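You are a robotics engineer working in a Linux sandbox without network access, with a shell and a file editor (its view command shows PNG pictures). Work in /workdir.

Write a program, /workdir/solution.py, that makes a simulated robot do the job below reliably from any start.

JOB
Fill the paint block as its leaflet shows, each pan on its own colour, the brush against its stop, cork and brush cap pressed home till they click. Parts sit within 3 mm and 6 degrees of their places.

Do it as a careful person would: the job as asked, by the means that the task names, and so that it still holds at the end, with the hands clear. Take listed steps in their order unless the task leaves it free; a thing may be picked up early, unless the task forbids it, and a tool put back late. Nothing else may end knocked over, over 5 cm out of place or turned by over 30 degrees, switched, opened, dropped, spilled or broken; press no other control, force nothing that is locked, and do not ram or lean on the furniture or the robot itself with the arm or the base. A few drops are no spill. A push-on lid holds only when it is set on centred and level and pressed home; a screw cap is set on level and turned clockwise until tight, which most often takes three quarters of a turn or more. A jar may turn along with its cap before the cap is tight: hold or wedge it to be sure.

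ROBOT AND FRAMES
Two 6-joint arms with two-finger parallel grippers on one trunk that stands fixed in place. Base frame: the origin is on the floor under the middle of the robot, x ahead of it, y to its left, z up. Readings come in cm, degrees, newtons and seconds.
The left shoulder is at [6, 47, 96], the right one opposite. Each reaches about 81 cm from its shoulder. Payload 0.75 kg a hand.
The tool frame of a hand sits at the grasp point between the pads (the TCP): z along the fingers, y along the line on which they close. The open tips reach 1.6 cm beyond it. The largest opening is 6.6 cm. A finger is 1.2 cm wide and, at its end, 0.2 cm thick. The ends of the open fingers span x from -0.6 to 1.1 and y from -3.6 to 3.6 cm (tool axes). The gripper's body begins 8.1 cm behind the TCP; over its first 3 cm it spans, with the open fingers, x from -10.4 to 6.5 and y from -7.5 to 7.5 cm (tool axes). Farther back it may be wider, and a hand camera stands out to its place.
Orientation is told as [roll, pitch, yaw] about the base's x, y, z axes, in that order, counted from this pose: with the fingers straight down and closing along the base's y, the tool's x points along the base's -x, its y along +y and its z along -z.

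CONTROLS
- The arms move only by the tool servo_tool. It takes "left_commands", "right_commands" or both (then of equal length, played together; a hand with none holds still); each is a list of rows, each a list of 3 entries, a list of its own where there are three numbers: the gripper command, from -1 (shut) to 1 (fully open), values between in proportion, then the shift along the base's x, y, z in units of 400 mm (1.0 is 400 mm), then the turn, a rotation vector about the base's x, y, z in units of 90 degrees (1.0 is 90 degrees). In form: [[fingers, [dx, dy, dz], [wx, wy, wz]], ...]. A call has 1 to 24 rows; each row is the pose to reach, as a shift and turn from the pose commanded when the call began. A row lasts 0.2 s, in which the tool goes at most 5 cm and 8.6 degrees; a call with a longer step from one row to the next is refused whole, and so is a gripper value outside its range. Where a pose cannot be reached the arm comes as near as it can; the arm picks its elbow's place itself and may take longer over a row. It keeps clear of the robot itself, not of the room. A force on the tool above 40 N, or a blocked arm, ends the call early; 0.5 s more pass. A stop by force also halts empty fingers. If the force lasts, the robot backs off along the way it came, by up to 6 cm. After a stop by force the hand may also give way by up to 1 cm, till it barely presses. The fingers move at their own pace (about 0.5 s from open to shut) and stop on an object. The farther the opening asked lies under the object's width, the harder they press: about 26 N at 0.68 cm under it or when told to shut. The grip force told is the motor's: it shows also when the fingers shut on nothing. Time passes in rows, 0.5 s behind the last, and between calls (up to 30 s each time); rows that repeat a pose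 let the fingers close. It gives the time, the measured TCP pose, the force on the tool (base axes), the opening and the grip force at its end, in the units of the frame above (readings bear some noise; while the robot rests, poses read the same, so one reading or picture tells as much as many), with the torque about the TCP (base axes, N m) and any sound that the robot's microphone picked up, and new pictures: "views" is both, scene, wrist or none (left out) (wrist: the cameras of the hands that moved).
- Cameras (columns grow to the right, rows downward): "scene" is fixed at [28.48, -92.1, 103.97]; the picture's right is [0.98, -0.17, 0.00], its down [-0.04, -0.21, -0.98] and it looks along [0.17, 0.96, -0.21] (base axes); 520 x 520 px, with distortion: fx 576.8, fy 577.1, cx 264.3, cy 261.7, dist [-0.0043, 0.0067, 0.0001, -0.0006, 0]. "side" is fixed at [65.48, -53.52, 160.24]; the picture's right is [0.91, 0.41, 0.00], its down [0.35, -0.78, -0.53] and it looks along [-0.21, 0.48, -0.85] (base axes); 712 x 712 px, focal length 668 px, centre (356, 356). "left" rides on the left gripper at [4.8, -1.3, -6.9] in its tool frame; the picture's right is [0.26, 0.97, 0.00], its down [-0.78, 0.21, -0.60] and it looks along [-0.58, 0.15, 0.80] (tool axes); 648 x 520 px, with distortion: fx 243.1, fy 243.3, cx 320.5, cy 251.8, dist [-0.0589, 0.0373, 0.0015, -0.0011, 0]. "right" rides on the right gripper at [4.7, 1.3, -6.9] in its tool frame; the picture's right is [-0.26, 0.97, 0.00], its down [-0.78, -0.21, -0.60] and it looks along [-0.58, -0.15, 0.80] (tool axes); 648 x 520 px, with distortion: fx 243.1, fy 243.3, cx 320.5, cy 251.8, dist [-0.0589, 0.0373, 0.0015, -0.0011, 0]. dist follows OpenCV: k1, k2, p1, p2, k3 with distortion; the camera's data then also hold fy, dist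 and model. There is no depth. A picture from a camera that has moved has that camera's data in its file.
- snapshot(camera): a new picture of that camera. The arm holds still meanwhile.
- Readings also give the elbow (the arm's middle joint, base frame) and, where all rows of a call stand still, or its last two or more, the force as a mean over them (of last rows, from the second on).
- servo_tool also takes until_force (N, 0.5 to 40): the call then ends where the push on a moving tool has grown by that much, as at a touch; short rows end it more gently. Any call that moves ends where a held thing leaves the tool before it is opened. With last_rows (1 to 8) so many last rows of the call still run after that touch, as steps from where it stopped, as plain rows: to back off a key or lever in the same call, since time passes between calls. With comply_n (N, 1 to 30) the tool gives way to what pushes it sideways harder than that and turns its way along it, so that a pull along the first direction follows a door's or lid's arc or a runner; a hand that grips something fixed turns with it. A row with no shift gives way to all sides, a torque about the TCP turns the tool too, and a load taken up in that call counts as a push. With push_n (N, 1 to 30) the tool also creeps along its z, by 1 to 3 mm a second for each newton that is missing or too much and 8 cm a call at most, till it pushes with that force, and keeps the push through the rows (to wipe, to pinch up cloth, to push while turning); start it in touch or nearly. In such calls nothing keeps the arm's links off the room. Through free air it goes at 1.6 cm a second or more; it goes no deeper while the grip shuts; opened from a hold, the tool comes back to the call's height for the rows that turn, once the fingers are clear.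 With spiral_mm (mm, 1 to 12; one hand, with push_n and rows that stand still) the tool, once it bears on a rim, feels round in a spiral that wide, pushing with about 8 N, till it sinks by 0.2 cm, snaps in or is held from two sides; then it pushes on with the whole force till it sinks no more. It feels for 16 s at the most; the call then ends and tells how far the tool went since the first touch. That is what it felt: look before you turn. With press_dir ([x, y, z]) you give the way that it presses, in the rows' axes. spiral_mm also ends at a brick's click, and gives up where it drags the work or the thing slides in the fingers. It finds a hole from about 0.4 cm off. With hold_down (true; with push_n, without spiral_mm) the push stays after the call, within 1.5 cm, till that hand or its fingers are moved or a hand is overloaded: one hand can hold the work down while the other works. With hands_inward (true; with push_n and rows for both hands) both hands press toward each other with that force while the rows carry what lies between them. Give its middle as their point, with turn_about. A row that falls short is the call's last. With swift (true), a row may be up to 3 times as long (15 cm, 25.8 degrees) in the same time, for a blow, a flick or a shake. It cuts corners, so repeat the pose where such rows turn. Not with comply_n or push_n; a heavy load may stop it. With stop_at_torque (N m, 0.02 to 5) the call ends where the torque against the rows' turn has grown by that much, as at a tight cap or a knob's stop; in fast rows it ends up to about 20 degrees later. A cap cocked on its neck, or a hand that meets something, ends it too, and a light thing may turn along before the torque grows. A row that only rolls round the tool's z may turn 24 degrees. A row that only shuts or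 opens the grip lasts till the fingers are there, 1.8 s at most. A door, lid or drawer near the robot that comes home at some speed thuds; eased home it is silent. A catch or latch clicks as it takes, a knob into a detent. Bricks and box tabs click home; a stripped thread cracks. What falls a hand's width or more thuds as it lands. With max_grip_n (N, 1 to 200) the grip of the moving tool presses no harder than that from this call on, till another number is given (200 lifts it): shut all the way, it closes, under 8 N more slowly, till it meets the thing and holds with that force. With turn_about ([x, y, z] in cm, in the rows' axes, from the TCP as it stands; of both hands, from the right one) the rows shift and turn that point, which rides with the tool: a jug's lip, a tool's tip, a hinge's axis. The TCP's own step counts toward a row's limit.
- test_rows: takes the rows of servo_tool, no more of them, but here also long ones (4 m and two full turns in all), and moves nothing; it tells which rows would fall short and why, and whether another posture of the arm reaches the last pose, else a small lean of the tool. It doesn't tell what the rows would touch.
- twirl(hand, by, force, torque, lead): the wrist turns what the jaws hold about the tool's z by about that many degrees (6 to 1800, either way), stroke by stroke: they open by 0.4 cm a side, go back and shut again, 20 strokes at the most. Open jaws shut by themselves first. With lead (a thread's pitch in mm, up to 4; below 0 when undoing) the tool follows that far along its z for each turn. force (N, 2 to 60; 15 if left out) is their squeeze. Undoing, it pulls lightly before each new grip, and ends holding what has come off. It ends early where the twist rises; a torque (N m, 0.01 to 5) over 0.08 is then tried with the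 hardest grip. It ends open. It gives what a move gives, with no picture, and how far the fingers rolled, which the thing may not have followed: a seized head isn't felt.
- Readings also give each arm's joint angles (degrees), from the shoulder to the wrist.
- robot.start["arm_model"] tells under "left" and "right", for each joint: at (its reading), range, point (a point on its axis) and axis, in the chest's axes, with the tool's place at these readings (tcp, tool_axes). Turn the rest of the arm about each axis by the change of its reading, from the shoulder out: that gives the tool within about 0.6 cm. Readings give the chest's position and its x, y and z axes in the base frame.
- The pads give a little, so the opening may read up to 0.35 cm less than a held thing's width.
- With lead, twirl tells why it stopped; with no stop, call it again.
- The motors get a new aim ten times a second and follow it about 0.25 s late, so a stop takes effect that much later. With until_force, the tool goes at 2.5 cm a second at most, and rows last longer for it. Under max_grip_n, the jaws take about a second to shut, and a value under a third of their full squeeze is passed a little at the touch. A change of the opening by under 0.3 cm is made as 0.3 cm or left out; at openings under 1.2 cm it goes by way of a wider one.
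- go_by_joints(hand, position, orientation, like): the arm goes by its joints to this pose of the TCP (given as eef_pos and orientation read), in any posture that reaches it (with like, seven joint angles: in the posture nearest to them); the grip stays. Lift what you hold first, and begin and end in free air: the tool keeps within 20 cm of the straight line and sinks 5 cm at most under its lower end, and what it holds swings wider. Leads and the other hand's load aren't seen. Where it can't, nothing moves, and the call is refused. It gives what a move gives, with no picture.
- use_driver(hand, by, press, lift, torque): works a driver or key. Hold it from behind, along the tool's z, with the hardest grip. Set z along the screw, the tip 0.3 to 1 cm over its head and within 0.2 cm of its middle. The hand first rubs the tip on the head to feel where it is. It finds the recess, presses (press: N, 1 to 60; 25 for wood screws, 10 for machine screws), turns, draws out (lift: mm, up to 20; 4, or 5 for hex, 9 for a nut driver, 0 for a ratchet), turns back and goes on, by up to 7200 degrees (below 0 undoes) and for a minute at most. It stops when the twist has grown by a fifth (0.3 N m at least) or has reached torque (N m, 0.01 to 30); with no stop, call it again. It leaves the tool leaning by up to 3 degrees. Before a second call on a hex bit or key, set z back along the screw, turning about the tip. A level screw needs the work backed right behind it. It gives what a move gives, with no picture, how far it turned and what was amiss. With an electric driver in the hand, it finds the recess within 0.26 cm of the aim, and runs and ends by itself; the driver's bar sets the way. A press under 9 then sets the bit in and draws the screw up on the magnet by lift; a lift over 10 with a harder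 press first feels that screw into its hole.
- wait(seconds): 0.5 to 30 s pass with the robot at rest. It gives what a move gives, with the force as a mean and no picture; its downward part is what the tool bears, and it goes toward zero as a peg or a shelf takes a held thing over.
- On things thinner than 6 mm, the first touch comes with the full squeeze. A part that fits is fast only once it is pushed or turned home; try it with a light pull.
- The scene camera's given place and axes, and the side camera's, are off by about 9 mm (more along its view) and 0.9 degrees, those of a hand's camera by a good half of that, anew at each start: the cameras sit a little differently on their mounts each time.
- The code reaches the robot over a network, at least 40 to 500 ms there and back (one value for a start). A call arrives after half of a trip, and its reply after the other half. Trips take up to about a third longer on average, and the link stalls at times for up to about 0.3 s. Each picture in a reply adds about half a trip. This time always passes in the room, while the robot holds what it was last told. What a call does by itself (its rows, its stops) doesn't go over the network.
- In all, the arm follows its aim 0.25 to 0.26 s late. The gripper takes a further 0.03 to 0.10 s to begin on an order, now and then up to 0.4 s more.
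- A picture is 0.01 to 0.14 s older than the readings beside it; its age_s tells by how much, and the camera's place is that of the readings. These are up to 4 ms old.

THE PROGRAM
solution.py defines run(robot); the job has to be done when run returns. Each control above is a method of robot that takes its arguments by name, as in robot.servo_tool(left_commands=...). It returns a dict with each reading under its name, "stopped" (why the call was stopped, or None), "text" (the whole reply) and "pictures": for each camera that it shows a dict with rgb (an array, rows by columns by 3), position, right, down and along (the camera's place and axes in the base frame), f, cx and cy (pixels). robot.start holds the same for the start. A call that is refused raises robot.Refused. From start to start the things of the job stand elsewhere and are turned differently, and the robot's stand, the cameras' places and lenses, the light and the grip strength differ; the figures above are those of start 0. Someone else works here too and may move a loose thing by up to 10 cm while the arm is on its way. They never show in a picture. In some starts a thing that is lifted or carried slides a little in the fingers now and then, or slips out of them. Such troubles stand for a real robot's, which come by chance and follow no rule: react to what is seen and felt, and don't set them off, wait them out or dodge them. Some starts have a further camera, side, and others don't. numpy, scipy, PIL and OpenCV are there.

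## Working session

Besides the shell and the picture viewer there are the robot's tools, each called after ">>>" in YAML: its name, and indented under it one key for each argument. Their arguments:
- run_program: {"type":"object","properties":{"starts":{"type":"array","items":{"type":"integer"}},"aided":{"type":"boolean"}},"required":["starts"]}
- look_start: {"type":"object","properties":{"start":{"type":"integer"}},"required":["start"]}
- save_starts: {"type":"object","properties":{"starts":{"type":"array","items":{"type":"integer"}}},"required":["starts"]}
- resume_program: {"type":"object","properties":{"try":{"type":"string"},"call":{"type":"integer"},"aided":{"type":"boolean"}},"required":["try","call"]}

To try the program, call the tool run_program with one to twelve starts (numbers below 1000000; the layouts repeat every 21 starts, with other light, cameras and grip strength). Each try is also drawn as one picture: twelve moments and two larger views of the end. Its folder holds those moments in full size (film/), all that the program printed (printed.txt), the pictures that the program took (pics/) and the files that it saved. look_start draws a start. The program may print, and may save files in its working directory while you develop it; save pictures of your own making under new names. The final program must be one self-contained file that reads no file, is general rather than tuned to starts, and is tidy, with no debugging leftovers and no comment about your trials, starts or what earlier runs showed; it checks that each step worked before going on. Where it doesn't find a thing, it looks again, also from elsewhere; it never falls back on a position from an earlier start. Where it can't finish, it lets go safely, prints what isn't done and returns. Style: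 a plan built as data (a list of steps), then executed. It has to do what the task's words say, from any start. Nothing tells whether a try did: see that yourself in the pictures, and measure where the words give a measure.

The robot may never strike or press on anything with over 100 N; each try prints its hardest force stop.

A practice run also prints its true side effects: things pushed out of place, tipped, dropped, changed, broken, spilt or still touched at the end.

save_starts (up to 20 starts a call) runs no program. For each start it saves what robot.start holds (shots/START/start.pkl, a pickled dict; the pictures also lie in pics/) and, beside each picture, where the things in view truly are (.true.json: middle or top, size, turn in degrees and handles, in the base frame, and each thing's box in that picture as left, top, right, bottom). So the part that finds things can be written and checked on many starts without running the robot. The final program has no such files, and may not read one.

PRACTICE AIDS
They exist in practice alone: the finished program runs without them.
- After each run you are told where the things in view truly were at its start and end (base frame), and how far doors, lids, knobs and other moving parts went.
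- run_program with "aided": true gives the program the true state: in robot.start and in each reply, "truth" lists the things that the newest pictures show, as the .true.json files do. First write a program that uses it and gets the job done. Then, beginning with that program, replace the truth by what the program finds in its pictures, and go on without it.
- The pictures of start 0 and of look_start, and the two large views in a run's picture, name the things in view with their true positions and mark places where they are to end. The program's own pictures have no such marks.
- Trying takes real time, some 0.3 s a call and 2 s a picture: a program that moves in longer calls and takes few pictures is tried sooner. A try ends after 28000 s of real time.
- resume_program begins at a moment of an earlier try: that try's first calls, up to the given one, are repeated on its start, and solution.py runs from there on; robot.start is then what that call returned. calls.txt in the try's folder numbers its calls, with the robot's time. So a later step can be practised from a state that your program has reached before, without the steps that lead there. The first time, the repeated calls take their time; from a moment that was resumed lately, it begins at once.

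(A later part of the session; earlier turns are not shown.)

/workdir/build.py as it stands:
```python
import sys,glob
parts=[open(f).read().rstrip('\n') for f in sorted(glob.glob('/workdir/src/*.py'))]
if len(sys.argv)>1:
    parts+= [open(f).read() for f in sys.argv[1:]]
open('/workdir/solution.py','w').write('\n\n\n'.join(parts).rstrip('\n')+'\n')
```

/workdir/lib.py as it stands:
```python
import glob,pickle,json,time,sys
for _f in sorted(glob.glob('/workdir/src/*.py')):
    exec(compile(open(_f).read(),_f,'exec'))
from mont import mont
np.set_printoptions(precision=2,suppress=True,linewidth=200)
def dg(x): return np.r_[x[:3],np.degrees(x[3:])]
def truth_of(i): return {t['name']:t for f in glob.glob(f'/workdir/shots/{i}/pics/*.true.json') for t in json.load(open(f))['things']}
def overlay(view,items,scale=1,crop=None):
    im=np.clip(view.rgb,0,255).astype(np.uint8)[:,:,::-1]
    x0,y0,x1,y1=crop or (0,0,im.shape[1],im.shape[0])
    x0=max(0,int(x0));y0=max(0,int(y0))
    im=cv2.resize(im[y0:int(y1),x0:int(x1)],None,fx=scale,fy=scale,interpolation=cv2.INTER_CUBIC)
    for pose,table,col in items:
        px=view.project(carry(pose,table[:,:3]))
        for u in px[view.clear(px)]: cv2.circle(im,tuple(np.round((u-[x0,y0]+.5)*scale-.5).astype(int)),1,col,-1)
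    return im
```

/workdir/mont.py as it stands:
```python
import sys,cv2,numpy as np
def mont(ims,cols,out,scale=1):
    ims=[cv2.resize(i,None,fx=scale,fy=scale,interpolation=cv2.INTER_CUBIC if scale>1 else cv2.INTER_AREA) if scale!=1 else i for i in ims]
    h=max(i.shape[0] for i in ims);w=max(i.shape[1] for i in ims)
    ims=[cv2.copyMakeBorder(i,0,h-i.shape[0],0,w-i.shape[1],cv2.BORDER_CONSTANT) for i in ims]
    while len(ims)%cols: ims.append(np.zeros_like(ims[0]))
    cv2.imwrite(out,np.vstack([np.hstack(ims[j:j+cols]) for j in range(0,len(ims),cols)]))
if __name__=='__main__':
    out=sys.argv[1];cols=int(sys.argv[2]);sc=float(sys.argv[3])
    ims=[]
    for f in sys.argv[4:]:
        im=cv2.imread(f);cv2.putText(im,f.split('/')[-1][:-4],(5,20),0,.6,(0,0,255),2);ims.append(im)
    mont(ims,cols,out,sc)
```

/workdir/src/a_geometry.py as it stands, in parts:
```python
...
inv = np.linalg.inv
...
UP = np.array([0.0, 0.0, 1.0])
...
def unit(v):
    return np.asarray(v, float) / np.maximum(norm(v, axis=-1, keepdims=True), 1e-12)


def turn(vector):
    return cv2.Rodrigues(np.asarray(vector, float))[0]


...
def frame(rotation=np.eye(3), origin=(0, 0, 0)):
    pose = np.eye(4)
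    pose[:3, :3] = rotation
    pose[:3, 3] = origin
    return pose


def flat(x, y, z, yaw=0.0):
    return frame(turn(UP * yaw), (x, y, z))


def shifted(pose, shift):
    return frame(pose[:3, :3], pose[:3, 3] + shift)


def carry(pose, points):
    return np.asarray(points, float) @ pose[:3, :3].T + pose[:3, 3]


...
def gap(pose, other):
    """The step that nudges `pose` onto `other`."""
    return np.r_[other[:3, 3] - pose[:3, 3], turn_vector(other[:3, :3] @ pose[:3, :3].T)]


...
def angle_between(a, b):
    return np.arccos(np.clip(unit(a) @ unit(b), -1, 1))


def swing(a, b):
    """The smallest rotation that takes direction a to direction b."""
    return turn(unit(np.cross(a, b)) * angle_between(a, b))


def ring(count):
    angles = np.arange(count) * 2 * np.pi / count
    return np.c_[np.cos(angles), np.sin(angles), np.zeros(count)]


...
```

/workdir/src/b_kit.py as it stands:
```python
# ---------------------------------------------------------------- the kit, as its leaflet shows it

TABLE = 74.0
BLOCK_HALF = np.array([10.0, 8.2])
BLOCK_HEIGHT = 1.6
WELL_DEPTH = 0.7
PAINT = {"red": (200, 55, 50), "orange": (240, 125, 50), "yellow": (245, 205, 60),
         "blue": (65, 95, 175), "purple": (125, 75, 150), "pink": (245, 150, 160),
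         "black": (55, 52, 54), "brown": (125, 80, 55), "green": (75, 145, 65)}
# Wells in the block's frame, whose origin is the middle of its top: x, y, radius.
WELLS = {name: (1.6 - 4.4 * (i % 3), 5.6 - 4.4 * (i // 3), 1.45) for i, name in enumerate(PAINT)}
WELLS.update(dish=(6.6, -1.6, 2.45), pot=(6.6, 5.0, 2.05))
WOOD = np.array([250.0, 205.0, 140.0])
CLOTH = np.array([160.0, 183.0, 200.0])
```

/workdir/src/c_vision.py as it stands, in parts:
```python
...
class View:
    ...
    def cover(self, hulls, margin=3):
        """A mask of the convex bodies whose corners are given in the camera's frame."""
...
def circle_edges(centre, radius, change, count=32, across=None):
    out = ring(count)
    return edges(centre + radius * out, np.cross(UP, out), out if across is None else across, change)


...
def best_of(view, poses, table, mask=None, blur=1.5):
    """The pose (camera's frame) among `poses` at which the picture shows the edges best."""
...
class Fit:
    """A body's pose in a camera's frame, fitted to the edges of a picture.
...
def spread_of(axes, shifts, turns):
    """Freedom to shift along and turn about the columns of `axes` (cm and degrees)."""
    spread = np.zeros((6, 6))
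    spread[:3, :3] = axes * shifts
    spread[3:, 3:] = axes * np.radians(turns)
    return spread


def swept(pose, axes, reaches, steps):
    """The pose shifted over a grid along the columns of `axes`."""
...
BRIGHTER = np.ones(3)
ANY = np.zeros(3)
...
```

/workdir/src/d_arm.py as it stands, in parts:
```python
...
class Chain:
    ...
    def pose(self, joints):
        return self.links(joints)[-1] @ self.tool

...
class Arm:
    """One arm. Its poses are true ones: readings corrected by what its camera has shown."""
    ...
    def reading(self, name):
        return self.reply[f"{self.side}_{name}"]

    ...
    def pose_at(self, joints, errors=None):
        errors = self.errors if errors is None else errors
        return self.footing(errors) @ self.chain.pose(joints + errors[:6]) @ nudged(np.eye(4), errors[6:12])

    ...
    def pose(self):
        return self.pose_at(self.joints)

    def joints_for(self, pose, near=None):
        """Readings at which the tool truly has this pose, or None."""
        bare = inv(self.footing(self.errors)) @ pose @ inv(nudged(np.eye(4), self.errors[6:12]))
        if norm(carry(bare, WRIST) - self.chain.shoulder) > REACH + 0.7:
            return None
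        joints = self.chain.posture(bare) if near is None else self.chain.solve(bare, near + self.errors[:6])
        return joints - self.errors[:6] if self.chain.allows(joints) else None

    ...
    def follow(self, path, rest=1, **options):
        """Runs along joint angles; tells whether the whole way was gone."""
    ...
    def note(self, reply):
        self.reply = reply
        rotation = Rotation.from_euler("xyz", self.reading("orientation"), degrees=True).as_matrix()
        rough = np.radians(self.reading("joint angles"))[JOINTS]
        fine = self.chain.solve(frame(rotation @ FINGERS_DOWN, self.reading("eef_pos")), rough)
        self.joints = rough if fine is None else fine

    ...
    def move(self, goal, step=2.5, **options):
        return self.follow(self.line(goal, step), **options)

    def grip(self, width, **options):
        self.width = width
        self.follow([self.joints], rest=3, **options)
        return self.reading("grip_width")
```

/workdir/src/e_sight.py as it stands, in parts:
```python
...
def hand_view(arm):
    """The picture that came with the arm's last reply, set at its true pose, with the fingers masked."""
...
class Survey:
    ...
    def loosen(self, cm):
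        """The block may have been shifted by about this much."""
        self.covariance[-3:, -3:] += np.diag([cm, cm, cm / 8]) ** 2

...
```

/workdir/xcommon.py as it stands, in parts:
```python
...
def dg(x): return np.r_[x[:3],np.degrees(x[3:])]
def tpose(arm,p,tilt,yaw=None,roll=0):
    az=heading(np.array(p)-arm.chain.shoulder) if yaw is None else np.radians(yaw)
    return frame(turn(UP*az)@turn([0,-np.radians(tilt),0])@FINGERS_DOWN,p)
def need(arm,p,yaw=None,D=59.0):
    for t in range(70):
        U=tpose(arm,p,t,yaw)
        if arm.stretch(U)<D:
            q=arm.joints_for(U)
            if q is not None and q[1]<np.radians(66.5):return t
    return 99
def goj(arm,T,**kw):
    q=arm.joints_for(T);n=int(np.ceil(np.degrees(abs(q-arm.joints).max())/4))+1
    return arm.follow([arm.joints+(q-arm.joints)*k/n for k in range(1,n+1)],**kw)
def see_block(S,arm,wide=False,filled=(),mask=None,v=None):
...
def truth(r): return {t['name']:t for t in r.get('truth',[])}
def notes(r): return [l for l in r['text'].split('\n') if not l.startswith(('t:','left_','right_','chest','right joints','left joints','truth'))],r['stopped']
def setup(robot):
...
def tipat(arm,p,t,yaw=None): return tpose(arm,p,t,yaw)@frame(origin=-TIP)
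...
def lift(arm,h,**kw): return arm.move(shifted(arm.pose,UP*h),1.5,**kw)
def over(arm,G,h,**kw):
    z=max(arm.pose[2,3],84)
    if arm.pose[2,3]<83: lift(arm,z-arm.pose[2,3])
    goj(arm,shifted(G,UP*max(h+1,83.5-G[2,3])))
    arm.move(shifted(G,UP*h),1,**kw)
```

View /workdir/my/b.png

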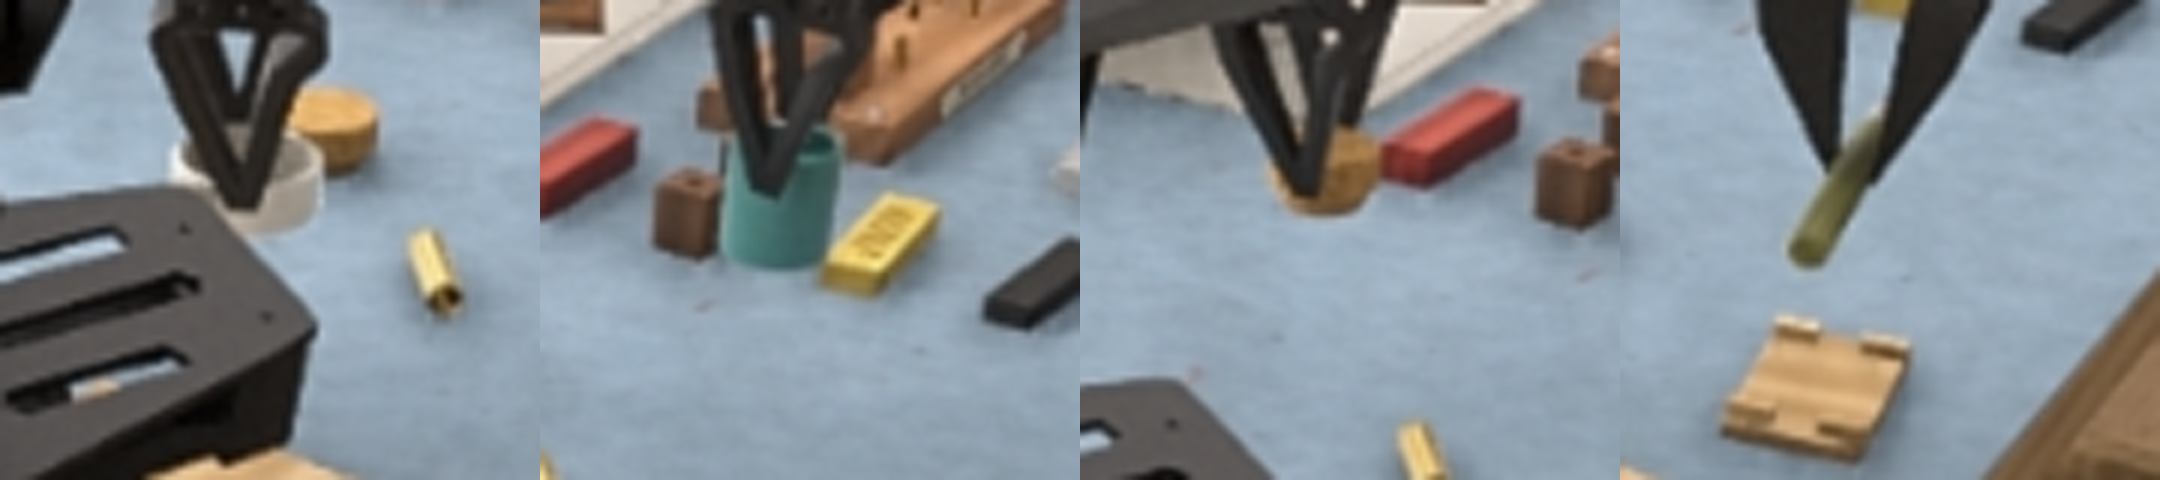

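```bash
cd /workdir && cat >> src/c_vision.py <<'EOF'


def facing(table, eye, least):
    """The rows of a ring of edges where the wall faces the eye (or, for `least` below 0, away from it)."""
    lean = (unit(table[:, :3] * (1, 1, 0)) * unit(eye - table[:, :3])).sum(1)
    return table[lean > least] if least > 0 else table[lean < -least]


def round_outline(name, eye, sunk=0.0):
    """The edges of a round part, in a frame at the middle of its foot."""
    if name in PAINT:
        paint = WHITE - PAINT[name]
        table = [circle_edges(1.6 * UP, 1.265, paint, 40),
                 facing(circle_edges(1.6 * UP, 1.405, (-0.5, -0.5, -0.6), 32), eye, -0.05),
                 facing(circle_edges(1.42 * UP, 1.4, paint, 32, UP), eye, 0.25)]
        if not sunk:
            table.append(facing(circle_edges(0.75 * UP, 1.4, -paint, 48, UP), eye, 0.25))
    elif name == "dish":
        table = [circle_edges(1.8 * UP, 2.09, BRIGHTER, 48), circle_edges(1.8 * UP, 2.4, -BRIGHTER, 48)]
    elif name == "pot":
        table = [circle_edges(4.2 * UP, 1.7, BRIGHTER, 64),
                 facing(circle_edges(4.2 * UP, 2.0, ANY, 24), eye, -0.05)]
    else:
        table = [facing(circle_edges(2.2 * UP, 1.99, ANY, 64), eye, -0.02),
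                 facing(circle_edges(2.2 * UP, 1.99, -BRIGHTER, 32), eye, 0.2),
                 facing(circle_edges(1.1 * UP, 1.99, ANY, 48, UP), eye, 0.2)]
    return np.vstack(table)
EOF
echo 'WHITE = np.array([245.0, 242.0, 235.0])' >> src/b_kit.py
cat >> xcommon.py <<'EOF'
def see_round(v,name,P,spread,sweep=None,sunk=0):
    C=inv(v.pose);e=C@P;ol=lambda eye:round_outline(name,eye,sunk);sp=np.kron(np.eye(2),C[:3,:3])@spread
    s0=best_of(v,swept(e,C[:3,:3]@sweep[0],sweep[1],[.1]*len(sweep[1])),ol(inv(e)[:3,3])) if sweep else None
    f=Fit(v,ol,e,sp,[5,3,2,2],s0);return v.pose@f.pose,f
def tilt_of(P): return np.degrees(angle_between(P[:3,2],UP))
EOF
cat > x4.py <<'EOF'
def run(robot):
    T,(L,R),S=setup(robot);rng=np.random.default_rng(0)
    arm=L;name='green';full='green paint pan';I=np.eye(3)
    P=flat(*T[full]['centre'][:2],74);res=[]
    for trial in range(28):
        well=['green','pink','brown','purple'][(trial//4+trial)%4] if trial else 'green';mode='ABCD'[trial%4]
        W=carry(S.block,[*WELLS[well][:2],0]);t=max(need(arm,W+[0,0,.5]),need(arm,P[:3,3]+[0,0,1.2]))+2
        arm.width=4.4
        G=tipat(arm,P[:3,3]+UP*(.9 if trial==0 else 1.0),t)
        if trial==0:
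            over(arm,G,3,views='wrist');v=hand_view(arm);P,f=see_round(v,name,P,spread_of(I,[1,1,.05],[.5,.5,.01]),(I[:,:2],[1,1]));G=tipat(arm,P[:3,3]+UP*.9,t)
        else: arm.move(shifted(G,UP*2))
        arm.move(shifted(G,UP*.8),.6);arm.move(G,.4)
        w=arm.grip(0)
        if w<2:print('missed');break
        held=inv(arm.pose)@frame(origin=P[:3,3]);held[1,3]=0
        def goal(lean=0):
            p=carry(S.block,[*WELLS[well][:2],0]);Rr=tpose(arm,p,t)[:3,:3]
            Rr=swing(Rr@held[:3,2],UP)@Rr
            Rr=turn(Rr[:,1]*np.radians(lean))@Rr
            return frame(Rr,p-Rr@held[:3,3])
        lift(arm,2.2);arm.move(shifted(goal(),UP*1.3),1,views='wrist');v=hand_view(arm);S.loosen(.3)
        pts=carry(inv(arm.mount)@held,np.vstack([ring(16)*1.6+UP*z for z in(0,1.8)]))
        see_block(S,arm,mask=v.cover([pts]),v=v);tool=arm.pose_at(v.joints)
        Q,f=see_round(v,name,tool@held,spread_of(tool[:3,:3],[.3,.06,.15],[1.5,8,1.5]),(tool[:3,[0,2]],[.4,.4]))
        print(trial,mode,well,'tilt',t,'inhand',round(f.share,2),dg(gap(held,inv(tool)@Q)),'true tilt',truth(arm.reply)[full]['tilt'],round(tilt_of(Q),1));held=inv(tool)@Q
        def st(tag):
            p=carry(inv(S.block),(arm.pose@held)[:3,3])-[*WELLS[well][:2],0];print('     ',tag,p,arm.reading('contact_force'),notes(arm.reply)[0]);return p
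        G=goal();rad=unit(np.r_[W[:2]-arm.chain.shoulder[:2],0]);tan=np.cross(UP,rad)
        def path(poses):
            out=[arm.joints]
            for U in poses:out.append(arm.joints_for(U,out[-1]))
            return out[1:]
        if mode=='C':
            G8=goal(8);arm.move(shifted(G8,UP*.5-rad*.25),.4);st('pre');arm.move(shifted(G8,-UP*.2-rad*.25),.25);st('down')
            arm.move(shifted(G8,-UP*.4+rad*.15),.15);st('slide');arm.move(shifted(G,-UP*.7+rad*.1),.4);st('level')
        else:
            arm.move(shifted(G,UP*.35),.3);p=st('pre')
            arm.move(shifted(G,-UP*.6),.25);p=st('down')
            if mode=='B' and p[2]>-.3:
                a=np.arange(1,23)*.9;r=.3*np.sin(np.pi*np.arange(1,23)/22)
                arm.follow(path([shifted(G,-UP*(.6+.01*i)+r[i]*(np.cos(a[i])*rad+np.sin(a[i])*tan)) for i in range(22)]));st('wiggle')
            if mode=='D' and p[2]>-.3:
                arm.note(robot.servo_tool(**{arm.side+'_commands':[[-1,[0,0,0],[0,0,0]]]*3},push_n=6,spiral_mm=4,press_dir=[0,0,-1]));arm.aim=arm.joints+arm.sag;st('spiral')
        arm.follow([arm.joints],views='wrist');v=hand_view(arm);tool=arm.pose_at(v.joints)
        Q,f=see_round(v,name,tool@held,spread_of(tool[:3,:3],[.3,.06,.15],[1.5,8,1.5]),(tool[:3,[0,2]],[.4,.4]),1);tr=truth(arm.reply)[full]
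        print('      before release',round(f.share,2),dg(gap(held,inv(tool)@Q)),tr['centre'][2],tr['tilt'])
        arm.grip(4.2);lift(arm,2.5,views='wrist');v=hand_view(arm);S.loosen(.3)
        P=flat(*W[:2],74.9);pts=carry(inv(v.pose)@P,np.vstack([ring(16)*1.9+UP*z for z in(0,2)]))
        see_block(S,arm,mask=v.cover([pts]),v=v);P=flat(*carry(S.block,[*WELLS[well][:2],0])[:2],74.9)
        P,f=see_round(v,name,P,spread_of(I,[.3,.3,.3],[10,10,.01]),(I,[.5,.5,.5]),1);tr=truth(arm.reply)[full]
        print('  RESULT',mode,tr['centre'][2],tr['tilt'],'seen',round(f.share,2),carry(inv(S.block),P[:3,3])-[*WELLS[well][:2],0],round(tilt_of(P),1))
    lift(arm,5)
EOF
python build.py xcommon.py x4.py
```

```text
(no output)
```

>>> run_program:
  starts: [19]
  aided: true

```text
start 19: the program crashed; ended at 93 s after 40 calls; force stops 0; side effects: pan green is still touched; picture: runs/009_start19/film.png
truly, at the start (base frame, cm): paint block middle [51.0, -1.6, 75.3], turned -98.0 degrees; yellow paint pan middle [59.6, 24.1, 74.8], turned -2.0 degrees; orange paint pan middle [49.3, 20.4, 74.8], turned 118.0 degrees; red paint pan middle [42.1, 13.9, 74.8], turned 10.0 degrees; pink paint pan middle [57.9, 14.4, 74.8], turned -93.0 degrees; purple paint pan middle [43.2, 19.8, 74.8], turned 132.0 degrees; blue paint pan middle [54.9, 21.2, 74.8], turned -89.0 degrees; green paint pan middle [51.6, 14.2, 74.8], turned 7.0 degrees; brown paint pan middle [40.0, 27.0, 74.8], turned -21.0 degrees; black paint pan middle [58.8, 30.3, 74.8], turned -40.0 degrees; teal water pot middle [50.0, -39.1, 76.1], turned -60.0 degrees; white mixing dish middle [55.7, -18.4, 74.9], turned 152.0 degrees; pocket brush middle [41.0, -22.5, 75.2], turned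 10.0 degrees; cork stopper middle [61.2, -34.0, 75.1], turned 155.0 degrees; brass brush cap middle [53.0, -27.1, 74.6], turned -53.0 degrees; brush rest middle [40.8, -21.0, 74.6], turned -80.0 degrees
truly, at the end (base frame, cm): paint block middle [51.0, -1.5, 75.3], turned -98.0 degrees; yellow paint pan middle [59.6, 24.1, 74.8], turned -2.0 degrees; orange paint pan middle [49.3, 20.4, 74.8], turned 118.0 degrees; red paint pan middle [42.1, 13.9, 74.8], turned 10.0 degrees; pink paint pan middle [57.9, 14.4, 74.8], turned -93.0 degrees; purple paint pan middle [43.2, 19.8, 74.8], turned 132.0 degrees; blue paint pan middle [54.9, 21.2, 74.8], turned -89.0 degrees; green paint pan middle [48.4, 1.6, 77.7], turned -3.0 degrees; brown paint pan middle [40.0, 27.0, 74.8], turned -21.0 degrees; black paint pan middle [58.8, 30.3, 74.8], turned -40.0 degrees; teal water pot middle [50.0, -39.1, 76.1], turned -60.0 degrees; white mixing dish middle [55.7, -18.4, 74.9], turned 152.0 degrees; pocket brush middle [41.0, -22.5, 75.2], turned 10.0 degrees; cork stopper middle [61.2, -34.0, 75.1], turned 155.0 degrees; brass brush cap middle [53.0, -27.1, 74.6], turned -53.0 degrees; brush rest middle [40.8, -21.0, 74.6], turned -80.0 degrees
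mount 0.97 [-0.09 -0.21 -0.12  0.07  0.25 -0.26]
left block 0.99 413 chi 2.8 [52.09 -0.73] -97.44
left block 0.95 337 chi 1.4 [52.21 -1.09] -97.6
left block 1.0 340 chi 2.3 [52.01 -1.03] -97.58
left block 0.98 356 chi 9.3 [51.19 -1.57] -98.11
[ 1.14 -0.2   0.34 -4.13 -1.27 -0.07] [ 0.04 -0.38  0.22 -0.03 -0.24 -0.03] [-0.   -0.    0.08  0.27 -0.19 -0.03]
mount 0.95 [ 0.06 -0.32 -0.05 -0.38  0.07  0.22]
right block 0.97 392 chi 1.2 [51.05 -1.71] -98.28
right block 0.97 346 chi 2.0 [50.82 -1.95] -98.59
right block 0.98 370 chi 2.1 [50.84 -1.99] -98.55
right block 1.0 348 chi 4.4 [50.79 -1.93] -98.59
[-0.16  0.14 -0.06 -0.62  1.78  0.53] [ 0.02  0.1  -0.02 -0.25 -0.28  0.3 ] [ 0.04 -0.    0.03 -0.06  0.07 -0.01]
left block 0.98 157 chi 3.1 [50.82 -1.92] -98.58
0 A green tilt 4 inhand 0.91 [ 0.01 -0.02 -0.08  0.89 -0.91 -0.06] true tilt 1 1.5
      pre [-0.18  0.13  0.43] [-6.4, 5.7, -0.8] []
      down [ 0.01  0.11 -0.12] [-4.7, 4.6, 9.9] []
      before release 0.98 [ 0.01  0.   -0.01 -0.04 -0.07  0.  ] 76.3 1
left block 0.97 184 chi 5.3 [50.88 -1.97] -98.63
  RESULT A 75.7 0 seen 0.97 [ 0.03  0.06 -0.68] 0.2
left block 0.93 186 chi 4.1 [50.75 -1.77] -98.26
1 B pink tilt 15 inhand 0.98 [ 0.05  0.    0.02 -0.16 -0.75  0.04] true tilt 0 0.7
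      pre [0.09 0.09 0.46] [-3.5, 1.7, 1.1] []
      down [ 0.17  0.12 -0.1 ] [-3.4, 4.0, 9.4] []
      wiggle [ 0.1   0.16 -0.7 ] [6.0, -5.5, 2.1] []
      before release 1.0 [-0.02  0.02  0.02 -0.41 -0.33  0.1 ] 75.7 0
left block 0.92 186 chi 3.0 [50.9  -1.91] -98.57
  RESULT B 75.7 0 seen 1.0 [ 0.02  0.06 -0.73] 0.7
left block 0.98 211 chi 1.9 [50.82 -1.84] -98.15
2 C brown tilt 15 inhand 0.98 [ 0.05  0.   -0.04  0.41 -0.95 -0.11] true tilt 1 1.4
Traceback (most recent call last):
  File "solution.py", line 697, in run
    G8=goal(8);arm.move(shifted(G8,UP*.5-rad*.25),.4);st('pre');arm.move(shifted(G8,-UP*.2-rad*.25),.25);st('down')
               ~~~~~~~~^^^^^^^^^^^^^^^^^^^^^^^^^^^^^^
  File "solution.py", line 510, in move
    return self.follow(self.line(goal, step), **options)
                       ~~~~~~~~~^^^^^^^^^^^^
  File "solution.py", line 461, in line
    raise Trouble(f"the {self.side} arm can't reach there")
<run_path>.Trouble: the left arm can't reach there
```

```bash
cd /workdir && tail -n +14 runs/009_start19/printed.txt | grep -v "left block" | cut -c1-200
```

```text
0 A green tilt 4 inhand 0.91 [ 0.01 -0.02 -0.08  0.89 -0.91 -0.06] true tilt 1 1.5
      pre [-0.18  0.13  0.43] [-6.4, 5.7, -0.8] []
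      down [ 0.01  0.11 -0.12] [-4.7, 4.6, 9.9] []
      before release 0.98 [ 0.01  0.   -0.01 -0.04 -0.07  0.  ] 76.3 1
  RESULT A 75.7 0 seen 0.97 [ 0.03  0.06 -0.68] 0.2
1 B pink tilt 15 inhand 0.98 [ 0.05  0.    0.02 -0.16 -0.75  0.04] true tilt 0 0.7
      pre [0.09 0.09 0.46] [-3.5, 1.7, 1.1] []
      down [ 0.17  0.12 -0.1 ] [-3.4, 4.0, 9.4] []
      wiggle [ 0.1   0.16 -0.7 ] [6.0, -5.5, 2.1] []
      before release 1.0 [-0.02  0.02  0.02 -0.41 -0.33  0.1 ] 75.7 0
  RESULT B 75.7 0 seen 1.0 [ 0.02  0.06 -0.73] 0.7
2 C brown tilt 15 inhand 0.98 [ 0.05  0.   -0.04  0.41 -0.95 -0.11] true tilt 1 1.4
Traceback (most recent call last):
  File "solution.py", line 697, in run
    G8=goal(8);arm.move(shifted(G8,UP*.5-rad*.25),.4);st('pre');arm.move(shifted(G8,-UP*.2-rad*.25),.25);st('down')
               ~~~~~~~~^^^^^^^^^^^^^^^^^^^^^^^^^^^^^^
  File "solution.py", line 510, in move
    return self.follow(self.line(goal, step), **options)
                       ~~~~~~~~~^^^^^^^^^^^^
  File "solution.py", line 461, in line
    raise Trouble(f"the {self.side} arm can't reach there")
<run_path>.Trouble: the left arm can't reach there
```

```bash
cd /workdir && sed -i "s/G8=goal(8);/G8=goal(-8);rad=-rad;/" x4.py && python build.py xcommon.py x4.py
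```

```text
(no output)
```

>>> run_program:
  starts: [19]
  aided: true

```text
start 19: the program crashed; ended at 100 s after 43 calls; force stops 0; side effects: pan green is still touched; picture: runs/010_start19/film.png
truly, at the start (base frame, cm): paint block middle [51.0, -1.6, 75.3], turned -98.0 degrees; yellow paint pan middle [59.6, 24.1, 74.8], turned -2.0 degrees; orange paint pan middle [49.3, 20.4, 74.8], turned 118.0 degrees; red paint pan middle [42.1, 13.9, 74.8], turned 10.0 degrees; pink paint pan middle [57.9, 14.4, 74.8], turned -93.0 degrees; purple paint pan middle [43.2, 19.8, 74.8], turned 132.0 degrees; blue paint pan middle [54.9, 21.2, 74.8], turned -89.0 degrees; green paint pan middle [51.6, 14.2, 74.8], turned 7.0 degrees; brown paint pan middle [40.0, 27.0, 74.8], turned -21.0 degrees; black paint pan middle [58.8, 30.3, 74.8], turned -40.0 degrees; teal water pot middle [50.0, -39.1, 76.1], turned -60.0 degrees; white mixing dish middle [55.7, -18.4, 74.9], turned 152.0 degrees; pocket brush middle [41.0, -22.5, 75.2], turned 10.0 degrees; cork stopper middle [61.2, -34.0, 75.1], turned 155.0 degrees; brass brush cap middle [53.0, -27.1, 74.6], turned -53.0 degrees; brush rest middle [40.8, -21.0, 74.6], turned -80.0 degrees
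truly, at the end (base frame, cm): paint block middle [51.0, -1.7, 75.3], turned -98.0 degrees; yellow paint pan middle [59.6, 24.1, 74.8], turned -2.0 degrees; orange paint pan middle [49.3, 20.4, 74.8], turned 118.0 degrees; red paint pan middle [42.1, 13.9, 74.8], turned 10.0 degrees; pink paint pan middle [57.9, 14.4, 74.8], turned -93.0 degrees; purple paint pan middle [43.2, 19.8, 74.8], turned 132.0 degrees; blue paint pan middle [54.9, 21.2, 74.8], turned -89.0 degrees; green paint pan middle [48.2, 1.5, 76.2], turned -6.0 degrees; brown paint pan middle [40.0, 27.0, 74.8], turned -21.0 degrees; black paint pan middle [58.8, 30.3, 74.8], turned -40.0 degrees; teal water pot middle [50.0, -39.1, 76.1], turned -60.0 degrees; white mixing dish middle [55.7, -18.4, 74.9], turned 152.0 degrees; pocket brush middle [41.0, -22.5, 75.2], turned 10.0 degrees; cork stopper middle [61.2, -34.0, 75.1], turned 155.0 degrees; brass brush cap middle [53.0, -27.1, 74.6], turned -53.0 degrees; brush rest middle [40.8, -21.0, 74.6], turned -80.0 degrees
 [51.89 -1.09] -97.59
left block 0.99 357 chi 10.7 [51.25 -1.45] -97.98
[ 1.07 -0.12  0.41 -4.12 -1.29 -0.07] [ 0.05 -0.35  0.22 -0.08 -0.3  -0.09] [-0.   -0.    0.15  0.22 -0.2  -0.03]
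mount 0.95 [ 0.06 -0.32 -0.06 -0.41  0.07  0.21]
right block 0.97 388 chi 1.3 [51.03 -1.68] -98.26
right block 0.97 347 chi 1.9 [50.75 -1.95] -98.63
right block 0.99 368 chi 4.5 [50.8  -1.99] -98.53
right block 0.99 345 chi 9.0 [50.77 -1.89] -98.54
[-0.13  0.17 -0.08 -0.64  1.99  0.49] [-0.04  0.1  -0.   -0.16 -0.43  0.32] [ 0.05  0.01  0.01  0.02  0.08 -0.01]
left block 0.97 150 chi 3.0 [50.79 -1.91] -98.52
0 A green tilt 4 inhand 0.91 [ 0.06 -0.   -0.05  0.11 -0.95 -0.  ] true tilt 1 1.3
      pre [ 0.03 -0.01  0.39] [-4.8, 2.7, 0.3] []
      down [0.13 0.23 0.02] [0.1, 0.1, 14.0] []
      before release 0.94 [ 0.01 -0.01 -0.02  0.15  0.1  -0.01] 76.4 0
left block 0.98 184 chi 0.9 [50.83 -1.91] -98.54
  RESULT A 76.1 21 seen 0.94 [ 0.22  0.36 -0.19] 22.9
left block 0.95 202 chi 2.9 [50.87 -2.  ] -98.49
1 B pink tilt 15 inhand 0.37 [ 0.22  0.08  0.19  1.34 -0.17 -0.37] true tilt 21 1.2
      pre [ 0.03 -0.05  0.42] [-7.1, 5.3, 1.0] []
      down [ 0.36  0.46 -0.06] [-0.5, -0.1, 2.6] []
      wiggle [ 0.06  0.21 -0.55] [8.0, -6.7, 0.5] []
      before release 0.82 [  0.03  -0.07  -0.2   -2.18 -15.47   0.28] 76.0 14
left block 0.95 200 chi 4.6 [50.83 -1.97] -98.49
  RESULT B 76.0 12 seen 0.95 [ 0.07  0.15 -0.43] 12.8
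left block 0.98 201 chi 0.3 [50.76 -1.91] -98.15
2 C brown tilt 15 inhand 0.95 [  0.06   0.02  -0.03  -1.3  -12.86   0.21] true tilt 12 12.7
      pre [0.02 0.01 0.74] [-6.3, 5.7, 0.8] []
      down [ 0.37  0.55 -0.  ] [0.3, -0.3, 3.8] []
      slide [ 0.1   0.07 -0.17] [5.3, -5.9, -2.0] []
Traceback (most recent call last):
  File "solution.py", line 698, in run
    arm.move(shifted(G8,-UP*.4+rad*.15),.15);st('slide');arm.move(shifted(G,-UP*.7+rad*.1),.4);st('level')
                                                         ~~~~~~~~^^^^^^^^^^^^^^^^^^^^^^^^^^^^^
  File "solution.py", line 510, in move
    return self.follow(self.line(goal, step), **options)
                       ~~~~~~~~~^^^^^^^^^^^^
  File "solution.py", line 461, in line
    raise Trouble(f"the {self.side} arm can't reach there")
<run_path>.Trouble: the left arm can't reach there
```

```bash
cd /workdir && tail -n +14 runs/010_start19/printed.txt | grep -v "left block" | cut -c1-200 | head -120
```

```text
0 A green tilt 4 inhand 0.91 [ 0.06 -0.   -0.05  0.11 -0.95 -0.  ] true tilt 1 1.3
      pre [ 0.03 -0.01  0.39] [-4.8, 2.7, 0.3] []
      down [0.13 0.23 0.02] [0.1, 0.1, 14.0] []
      before release 0.94 [ 0.01 -0.01 -0.02  0.15  0.1  -0.01] 76.4 0
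  RESULT A 76.1 21 seen 0.94 [ 0.22  0.36 -0.19] 22.9
1 B pink tilt 15 inhand 0.37 [ 0.22  0.08  0.19  1.34 -0.17 -0.37] true tilt 21 1.2
      pre [ 0.03 -0.05  0.42] [-7.1, 5.3, 1.0] []
      down [ 0.36  0.46 -0.06] [-0.5, -0.1, 2.6] []
      wiggle [ 0.06  0.21 -0.55] [8.0, -6.7, 0.5] []
      before release 0.82 [  0.03  -0.07  -0.2   -2.18 -15.47   0.28] 76.0 14
  RESULT B 76.0 12 seen 0.95 [ 0.07  0.15 -0.43] 12.8
2 C brown tilt 15 inhand 0.95 [  0.06   0.02  -0.03  -1.3  -12.86   0.21] true tilt 12 12.7
      pre [0.02 0.01 0.74] [-6.3, 5.7, 0.8] []
      down [ 0.37  0.55 -0.  ] [0.3, -0.3, 3.8] []
      slide [ 0.1   0.07 -0.17] [5.3, -5.9, -2.0] []
Traceback (most recent call last):
  File "solution.py", line 698, in run
    arm.move(shifted(G8,-UP*.4+rad*.15),.15);st('slide');arm.move(shifted(G,-UP*.7+rad*.1),.4);st('level')
                                                         ~~~~~~~~^^^^^^^^^^^^^^^^^^^^^^^^^^^^^
  File "solution.py", line 510, in move
    return self.follow(self.line(goal, step), **options)
                       ~~~~~~~~~^^^^^^^^^^^^
  File "solution.py", line 461, in line
    raise Trouble(f"the {self.side} arm can't reach there")
<run_path>.Trouble: the left arm can't reach there
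```

```bash
cd /workdir && cat > v7.py <<'EOF'
from lib import *
for run in('004_start1','004_start2'):
  st,LOG=pickle.load(open(f'runs/{run}/log.pkl','rb'))
  class Rb: start=st
  for side in ('left','right'):
    A=Arm(Rb,side);D=[]
    for s,tag,qc,r in LOG:
        if s!=side: continue
        A.note(r);q=A.joints;T=A.chain.pose(q)
        J=np.array([gap(T,A.chain.pose(q+1e-5*e))/1e-5 for e in np.eye(6)]);J[:,:3]/=100
        F=np.array(r.get(side+'_mean force',r[side+'_contact_force']))
        tau=-J@np.r_[F,r[side+'_torque']];D.append((qc-q,tau,tag=='pose'))
    lead=np.array([d[0] for d in D]);tau=np.array([d[1] for d in D])
    print(run,side)
    for j in range(6):
        c=np.corrcoef(lead[:,j],tau[:,j])[0,1];k=np.polyfit(tau[:,j],lead[:,j],1)
        print('  j',j,'corr %.2f K~%.0f (sd ratio %.0f) lead0 %.2f'%(c,1/k[0],tau[:,j].std()/lead[:,j].std(),np.degrees(k[1])),'tau range',np.percentile(tau[:,j],[3,50,97]),'lead',np.degrees(np.percentile(lead[:,j],[3,50,97])))
EOF
python v7.py
```

```text
004_start1 left
  j 0 corr 0.06 K~1084 (sd ratio 66) lead0 0.23 tau range [-0.24 -0.    0.24] lead [-0.03  0.23  0.45]
  j 1 corr 0.24 K~181 (sd ratio 43) lead0 0.03 tau range [-0.84 -0.15  0.58] lead [-1.28  0.06  0.74]
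  j 2 corr 0.34 K~324 (sd ratio 110) lead0 -1.32 tau range [-1.44 -0.23  1.21] lead [-2.2  -1.37 -0.17]
  j 3 corr 0.00 K~17409 (sd ratio 11) lead0 -0.75 tau range [-0.1   0.01  0.1 ] lead [-1.31 -0.75 -0.33]
  j 4 corr 0.02 K~3836 (sd ratio 91) lead0 0.60 tau range [-1.19 -0.19  0.97] lead [-0.51  0.64  1.28]
  j 5 corr 0.11 K~53 (sd ratio 6) lead0 0.65 tau range [-0.05  0.    0.06] lead [0.09 0.67 1.34]
004_start1 right
  j 0 corr 0.13 K~485 (sd ratio 64) lead0 0.41 tau range [-0.23  0.03  0.21] lead [0.17 0.43 0.63]
  j 1 corr 0.11 K~345 (sd ratio 39) lead0 -0.13 tau range [-0.88 -0.15  0.62] lead [-1.61 -0.09  1.02]
  j 2 corr 0.17 K~561 (sd ratio 97) lead0 -0.82 tau range [-1.57 -0.12  1.49] lead [-1.87 -0.86  0.65]
  j 3 corr 0.04 K~252 (sd ratio 9) lead0 -1.29 tau range [-0.1  -0.    0.07] lead [-1.74 -1.27 -0.95]
  j 4 corr 0.04 K~2437 (sd ratio 93) lead0 0.03 tau range [-1.18  0.01  1.27] lead [-0.99  0.09  0.72]
  j 5 corr 0.13 K~29 (sd ratio 4) lead0 1.02 tau range [-0.04 -0.01  0.04] lead [0.59 0.98 1.5 ]
004_start2 left
  j 0 corr 0.28 K~306 (sd ratio 84) lead0 0.28 tau range [-0.25 -0.01  0.21] lead [0.09 0.28 0.44]
  j 1 corr 0.16 K~294 (sd ratio 46) lead0 -0.18 tau range [-0.9  -0.13  0.53] lead [-1.29 -0.07  0.73]
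  j 2 corr 0.59 K~230 (sd ratio 135) lead0 -0.97 tau range [-1.78  0.06  1.67] lead [-1.73 -0.96 -0.18]
  j 3 corr 0.24 K~35 (sd ratio 8) lead0 -0.92 tau range [-0.09 -0.    0.09] lead [-1.31 -0.94  0.06]
  j 4 corr 0.01 K~11597 (sd ratio 108) lead0 0.24 tau range [-1.33  0.08  1.19] lead [-0.48  0.25  0.92]
  j 5 corr -0.07 K~-57 (sd ratio 4) lead0 0.88 tau range [-0.04  0.    0.04] lead [-0.01  0.93  1.3 ]
004_start2 right
  j 0 corr 0.19 K~381 (sd ratio 71) lead0 0.46 tau range [-0.33  0.02  0.23] lead [0.18 0.48 0.66]
  j 1 corr 0.14 K~308 (sd ratio 42) lead0 0.05 tau range [-0.99 -0.11  0.6 ] lead [-1.35  0.14  1.09]
  j 2 corr 0.42 K~246 (sd ratio 103) lead0 -1.18 tau range [-1.61  0.07  1.52] lead [-1.91 -1.27  0.06]
  j 3 corr 0.10 K~132 (sd ratio 14) lead0 -1.33 tau range [-0.11  0.01  0.11] lead [-1.67 -1.34 -1.02]
  j 4 corr -0.03 K~-2743 (sd ratio 90) lead0 -0.06 tau range [-1.34  0.16  1.31] lead [-1.2  -0.05  0.8 ]
  j 5 corr 0.08 K~85 (sd ratio 6) lead0 1.07 tau range [-0.04 -0.    0.05] lead [0.64 1.09 1.46]
```

```bash
cd /workdir && cat > x4.py <<'EOF'
def run(robot):
    T,(L,R),S=setup(robot);rng=np.random.default_rng(0);I=np.eye(3)
    import io,contextlib
    def quiet(f,*a,**k):
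        with contextlib.redirect_stdout(io.StringIO()):return f(*a,**k)
    for arm,name,full,wells,n,rad0,H,gh,modes in((L,'green','green paint pan',['green','pink','brown','purple'],21,1.4,1.6,.95,['C6','C9','B']),(R,'dish','white mixing dish',['dish'],6,2.4,1.8,1.,['C4','C6']),(R,'pot','teal water pot',['pot'],6,2.,4.2,2.,['C4','C6'])):
      P=flat(*T[full]['centre'][:2],74)
      for trial in range(n):
        well=wells[trial%len(wells)];mode=modes[trial%len(modes)];th=float(mode[1:] or 0)
        W=carry(S.block,[*WELLS[well][:2],0]);t=max(need(arm,W+[0,0,.5])+th+3,need(arm,P[:3,3]+[0,0,1.2])+2)
        arm.width=min(6.6,2*rad0+1.6)
        G=tipat(arm,P[:3,3]+UP*gh,t)
        if trial==0:
            over(arm,G,H+1.5,views='wrist');v=hand_view(arm);P,f=see_round(v,name,P,spread_of(I,[1,1,.05],[.5,.5,.01]),(I[:,:2],[1,1]));G=tipat(arm,P[:3,3]+UP*gh,t)
        else: arm.move(shifted(G,UP*(H+.5)))
        arm.move(shifted(G,UP*(H-gh+.3)),.6);arm.move(G,.4)
        w=arm.grip(0)
        if w<2:print('missed');break
        held=inv(arm.pose)@frame(origin=P[:3,3]);held[1,3]=0
        def goal(lean=0):
            p=carry(S.block,[*WELLS[well][:2],0]);Rr=tpose(arm,p,t)[:3,:3]
            Rr=swing(Rr@held[:3,2],UP)@Rr
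            Rr=turn(Rr[:,1]*np.radians(lean))@Rr
            return frame(Rr,p-Rr@held[:3,3])
        lift(arm,2.2 if trial else 4.5)
        if not trial:arm.move(shifted(goal(th),UP*3))
        arm.move(shifted(goal(th),UP*1.3),1,views='wrist');v=hand_view(arm);S.loosen(.3)
        pts=carry(inv(arm.mount)@held,np.vstack([ring(16)*(rad0+.2)+UP*z for z in(0,H+.2)]))
        quiet(see_block,S,arm,mask=v.cover([pts]),v=v,filled=[] if name!='pot' else ['dish']);tool=arm.pose_at(v.joints)
        Q,f=see_round(v,name,tool@held,spread_of(tool[:3,:3],[.3,.06,.15],[1.5,8,1.5]),(tool[:3,[0,2]],[.4,.4]))
        log=f"{trial} {mode} {well} t{t} inhand {f.share:.2f} tilt {truth(arm.reply)[full]['tilt']}/{tilt_of(Q):.1f}";held=inv(tool)@Q
        G=goal();rad=unit(np.r_[W[:2]-arm.chain.shoulder[:2],0]);tan=np.cross(UP,rad)
        def st(tag):
            nonlocal log
            p=np.array([rad,tan,UP])@((arm.pose@held)[:3,3]-carry(S.block,[*WELLS[well][:2],0]));log+=f" | {tag} {p} {arm.reading('contact_force')[2]}";return p
        def path(poses):
            out=[arm.joints]
            for U in poses:out.append(arm.joints_for(U,out[-1]))
            return out[1:]
        if mode[0]=='C':
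            G8=goal(th);low=rad0*np.sin(np.radians(th));arm.move(shifted(G8,UP*(.3+low)-rad*.3),.3);st('pre')
            arm.follow(path([shifted(G8,UP*z+rad*x) for x,z in zip(np.interp(range(9),[0,3,8],[-.3,-.28,.12]),np.interp(range(9),[0,3,8],[.2+low,-.05,-.45]))]));p=st('slide')
            arm.move(shifted(G,-UP*.65),.3);p=st('level')
        else:
            arm.move(shifted(G,UP*.35),.3);p=st('pre')
            arm.move(shifted(G,-UP*.15),.25);p=st('down')
            base=arm.aim.copy();base[1]+=np.radians(.3);aims=[]
            for i in range(22):
                a=base.copy();env=min(1,(22-i)/4);a[4]+=np.radians(1.1)*env*(-1)**(i//1);a[0]+=np.radians(.45)*np.sin(2*np.pi*i/22)-p[1]/60;aims.append(a)
            aims.append(base);o=arm.chain.pose(arm.aim)
            arm.note(robot.servo_tool(**{arm.side+'_commands':[[-1,list(s[:3]/40),list(s[3:]/(np.pi/2))] for s in [gap(o,arm.chain.pose(a)) for a in aims]]}));arm.aim=base;p=st('wiggle')
        arm.grip(min(6.6,2*rad0+1.3));lift(arm,H+1,views='wrist')
        for k in range(3):
            v=hand_view(arm);S.loosen(.3)
            P=flat(*W[:2],74.9);pts=carry(inv(v.pose)@P,np.vstack([ring(16)*(rad0+.5)+UP*z for z in(0,H+.4)]))
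            quiet(see_block,S,arm,mask=v.cover([pts]),v=v,filled=[] if name!='pot' else ['dish']);P=flat(*carry(S.block,[*WELLS[well][:2],0])[:2],74.9)
            P,f=see_round(v,name,P,spread_of(I,[.3,.3,.3],[10,10,.01]),(I,[.8,.8,.8]),1);tr=truth(arm.reply)[full]
            log+=f"\n     => {tr['centre'][2]} {tr['tilt']} seen {f.share:.2f} {carry(inv(S.block),P[:3,3])-[*WELLS[well][:2],0]} {tilt_of(P):.1f}"
            if tr['tilt']<3:break
            high=-unit(P[:3,2]*[1,1,0]);arm.grip(0)
            top=carry(P,UP*H)+high*(rad0*.5 if name=='green' else rad0-.15);U=tipat(arm,top,t)
            arm.move(shifted(U,UP*.8));arm.move(shifted(U,-UP*.6-high*.4),.2);arm.width=2*rad0+1.3;lift(arm,2.5,views='wrist')
        print(log)
      lift(arm,5)
      if arm is L:goj(L,tpose(L,[36,32,92],10))
EOF
python build.py xcommon.py x4.py
```

```text
(no output)
```

>>> run_program:
  starts: [19]
  aided: true

```text
start 19: the program ran to its end; ended at 765 s after 411 calls; force stops 0; side effects: none; picture: runs/011_start19/film.png
truly, at the start (base frame, cm): paint block middle [51.0, -1.6, 75.3], turned -98.0 degrees; yellow paint pan middle [59.6, 24.1, 74.8], turned -2.0 degrees; orange paint pan middle [49.3, 20.4, 74.8], turned 118.0 degrees; red paint pan middle [42.1, 13.9, 74.8], turned 10.0 degrees; pink paint pan middle [57.9, 14.4, 74.8], turned -93.0 degrees; purple paint pan middle [43.2, 19.8, 74.8], turned 132.0 degrees; blue paint pan middle [54.9, 21.2, 74.8], turned -89.0 degrees; green paint pan middle [51.6, 14.2, 74.8], turned 7.0 degrees; brown paint pan middle [40.0, 27.0, 74.8], turned -21.0 degrees; black paint pan middle [58.8, 30.3, 74.8], turned -40.0 degrees; teal water pot middle [50.0, -39.1, 76.1], turned -60.0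 degrees; white mixing dish middle [55.7, -18.4, 74.9], turned 152.0 degrees; pocket brush middle [41.0, -22.5, 75.2], turned 10.0 degrees; cork stopper middle [61.2, -34.0, 75.1], turned 155.0 degrees; brass brush cap middle [53.0, -27.1, 74.6], turned -53.0 degrees; brush rest middle [40.8, -21.0, 74.6], turned -80.0 degrees
truly, at the end (base frame, cm): paint block middle [51.8, -0.4, 75.3], turned -92.0 degrees; yellow paint pan middle [59.6, 24.1, 74.8], turned -2.0 degrees; orange paint pan middle [49.3, 20.4, 74.8], turned 118.0 degrees; red paint pan middle [42.1, 13.9, 74.8], turned 10.0 degrees; pink paint pan middle [57.9, 14.4, 74.8], turned -93.0 degrees; purple paint pan middle [43.2, 19.8, 74.8], turned 132.0 degrees; blue paint pan middle [54.9, 21.2, 74.8], turned -89.0 degrees; green paint pan middle [48.8, 6.8, 75.7], turned -9.0 degrees; brown paint pan middle [40.0, 27.0, 74.8], turned -21.0 degrees; black paint pan middle [58.8, 30.3, 74.8], turned -40.0 degrees; teal water pot middle [56.6, -7.1, 77.0], turned -36.0 degrees; white mixing dish middle [50.0, -6.9, 75.8], turned 177.0 degrees; pocket brush middle [41.0, -22.5, 75.2], turned 10.0 degrees; cork stopper middle [61.2, -34.0, 75.1], turned 155.0 degrees; brass brush cap middle [53.0, -27.1, 74.6], turned -53.0 degrees; paint set leaflet middle [74.7, 5.9, 87.3], turned -88.0 degrees
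 0.78] 1.1 | down [0.13 0.17 0.  ] 2.4 | wiggle [ 0.18  0.18 -0.01] 6.9
     => 76.1 18 seen 0.97 [ 0.05  0.34 -0.31] 19.1
     => 76.0 15 seen 0.98 [ 0.04  0.23 -0.4 ] 15.8
     => 75.7 0 seen 1.00 [ 0.11  0.03 -0.74] 0.5
0 C4 dish t7.0 inhand 0.96 tilt 4/3.7 | pre [-0.29 -0.12  0.46] -1.4 | slide [ 0.01  0.01 -0.51] 1.1 | level [ 0.08 -0.02 -0.64] 1.0
     => 75.8 0 seen 0.99 [-0.04  0.05 -0.69] 0.2
1 C6 dish t9.0 inhand 0.93 tilt 6/6.2 | pre [-0.21  0.06  0.42] -1.6 | slide [-0.02 -0.1  -0.23] 2.7 | level [ 0.03 -0.08 -0.72] -0.2
     => 75.8 0 seen 1.00 [ 0.01  0.08 -0.7 ] 0.2
2 C4 dish t7.0 inhand 0.95 tilt 3/3.3 | pre [-0.28  0.03  0.22] 1.4 | slide [ 0.04 -0.1  -0.24] 1.4 | level [ 0.09 -0.02 -0.42] 2.2
     => 75.8 0 seen 1.00 [ 0.05  0.06 -0.71] 0.2
3 C6 dish t9.0 inhand 0.88 tilt 6/5.7 | pre [-0.39  0.15  0.04] 0.9 | slide [ 0.13  0.02 -0.11] 0.7 | level [ 0.17 -0.01 -0.39] 1.8
     => 75.8 0 seen 1.00 [-0.07  0.05 -0.71] 0.2
4 C4 dish t7.0 inhand 0.96 tilt 4/3.6 | pre [-0.37  0.02  0.16] 0.6 | slide [ 0.06  0.03 -0.39] 0.4 | level [ 0.02 -0.03 -0.71] -1.3
     => 75.8 0 seen 0.99 [ 0.02  0.05 -0.69] 0.4
5 C6 dish t9.0 inhand 0.95 tilt 6/5.5 | pre [-0.41  0.01  0.29] 0.7 | slide [ 0.04 -0.02 -0.21] 2.1 | level [ 0.08 -0.02 -0.42] 0.9
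     => 75.8 0 seen 0.99 [-0.05  0.08 -0.71] 0.3
0 C4 pot t17.0 inhand 0.18 tilt 11/2.8 | pre [-0.01 -0.08  1.36] 9.2 | slide [ 0.79 -0.02  1.33] 19.1 | level [ 0.9  -0.01  1.28] 21.0
     => 77.0 0 seen 0.95 [ 0.04 -0.05 -0.73] 0.4
1 C6 pot t20.0 inhand 0.89 tilt 6/5.9 | pre [ 0.35 -0.08  1.06] 0.7 | slide [ 0.02  0.05 -0.39] 0.4 | level [ 0.5   0.03 -0.74] 0.5
     => 77.0 0 seen 0.90 [-0.11  0.07 -0.77] 0.2
2 C4 pot t18.0 inhand 0.88 tilt 4/3.8 | pre [-0.24 -0.04  0.39] 1.0 | slide [-0.09 -0.03 -0.42] 1.0 | level [ 0.4   0.05 -0.74] 1.2
     => 77.0 0 seen 0.90 [-0.1   0.04 -0.76] 0.4
3 C6 pot t21.0 inhand 0.89 tilt 6/6.3 | pre [-0.33 -0.1   0.42] 1.6 | slide [-0.06  0.03 -0.42] 1.3 | level [ 0.56  0.06 -0.78] 0.8
     => 77.0 0 seen 0.91 [-0.07  0.06 -0.78] 0.3
4 C4 pot t20.0 inhand 0.96 tilt 4/3.7 | pre [-0.42 -0.18  0.07] 0.1 | slide [ 0.11  0.06 -0.33] 1.5 | level [ 0.61  0.06 -0.42] 3.8
     => 77.1 5 seen 0.89 [-0.16  0.1  -0.62] 4.6
     => 77.0 0 seen 0.92 [ 0.02  0.09 -0.75] 0.2
5 C6 pot t23.0 inhand 0.87 tilt 6/5.7 | pre [-0.5  -0.18  0.07] 0.9 | slide [ 0.14  0.11 -0.21] 0.4 | level [ 0.81  0.06 -0.3 ] 1.4
     => 77.1 5 seen 0.96 [-0.18  0.11 -0.64] 4.8
     => 77.0 0 seen 0.99 [ 0.01 -0.01 -0.78] 0.1
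```

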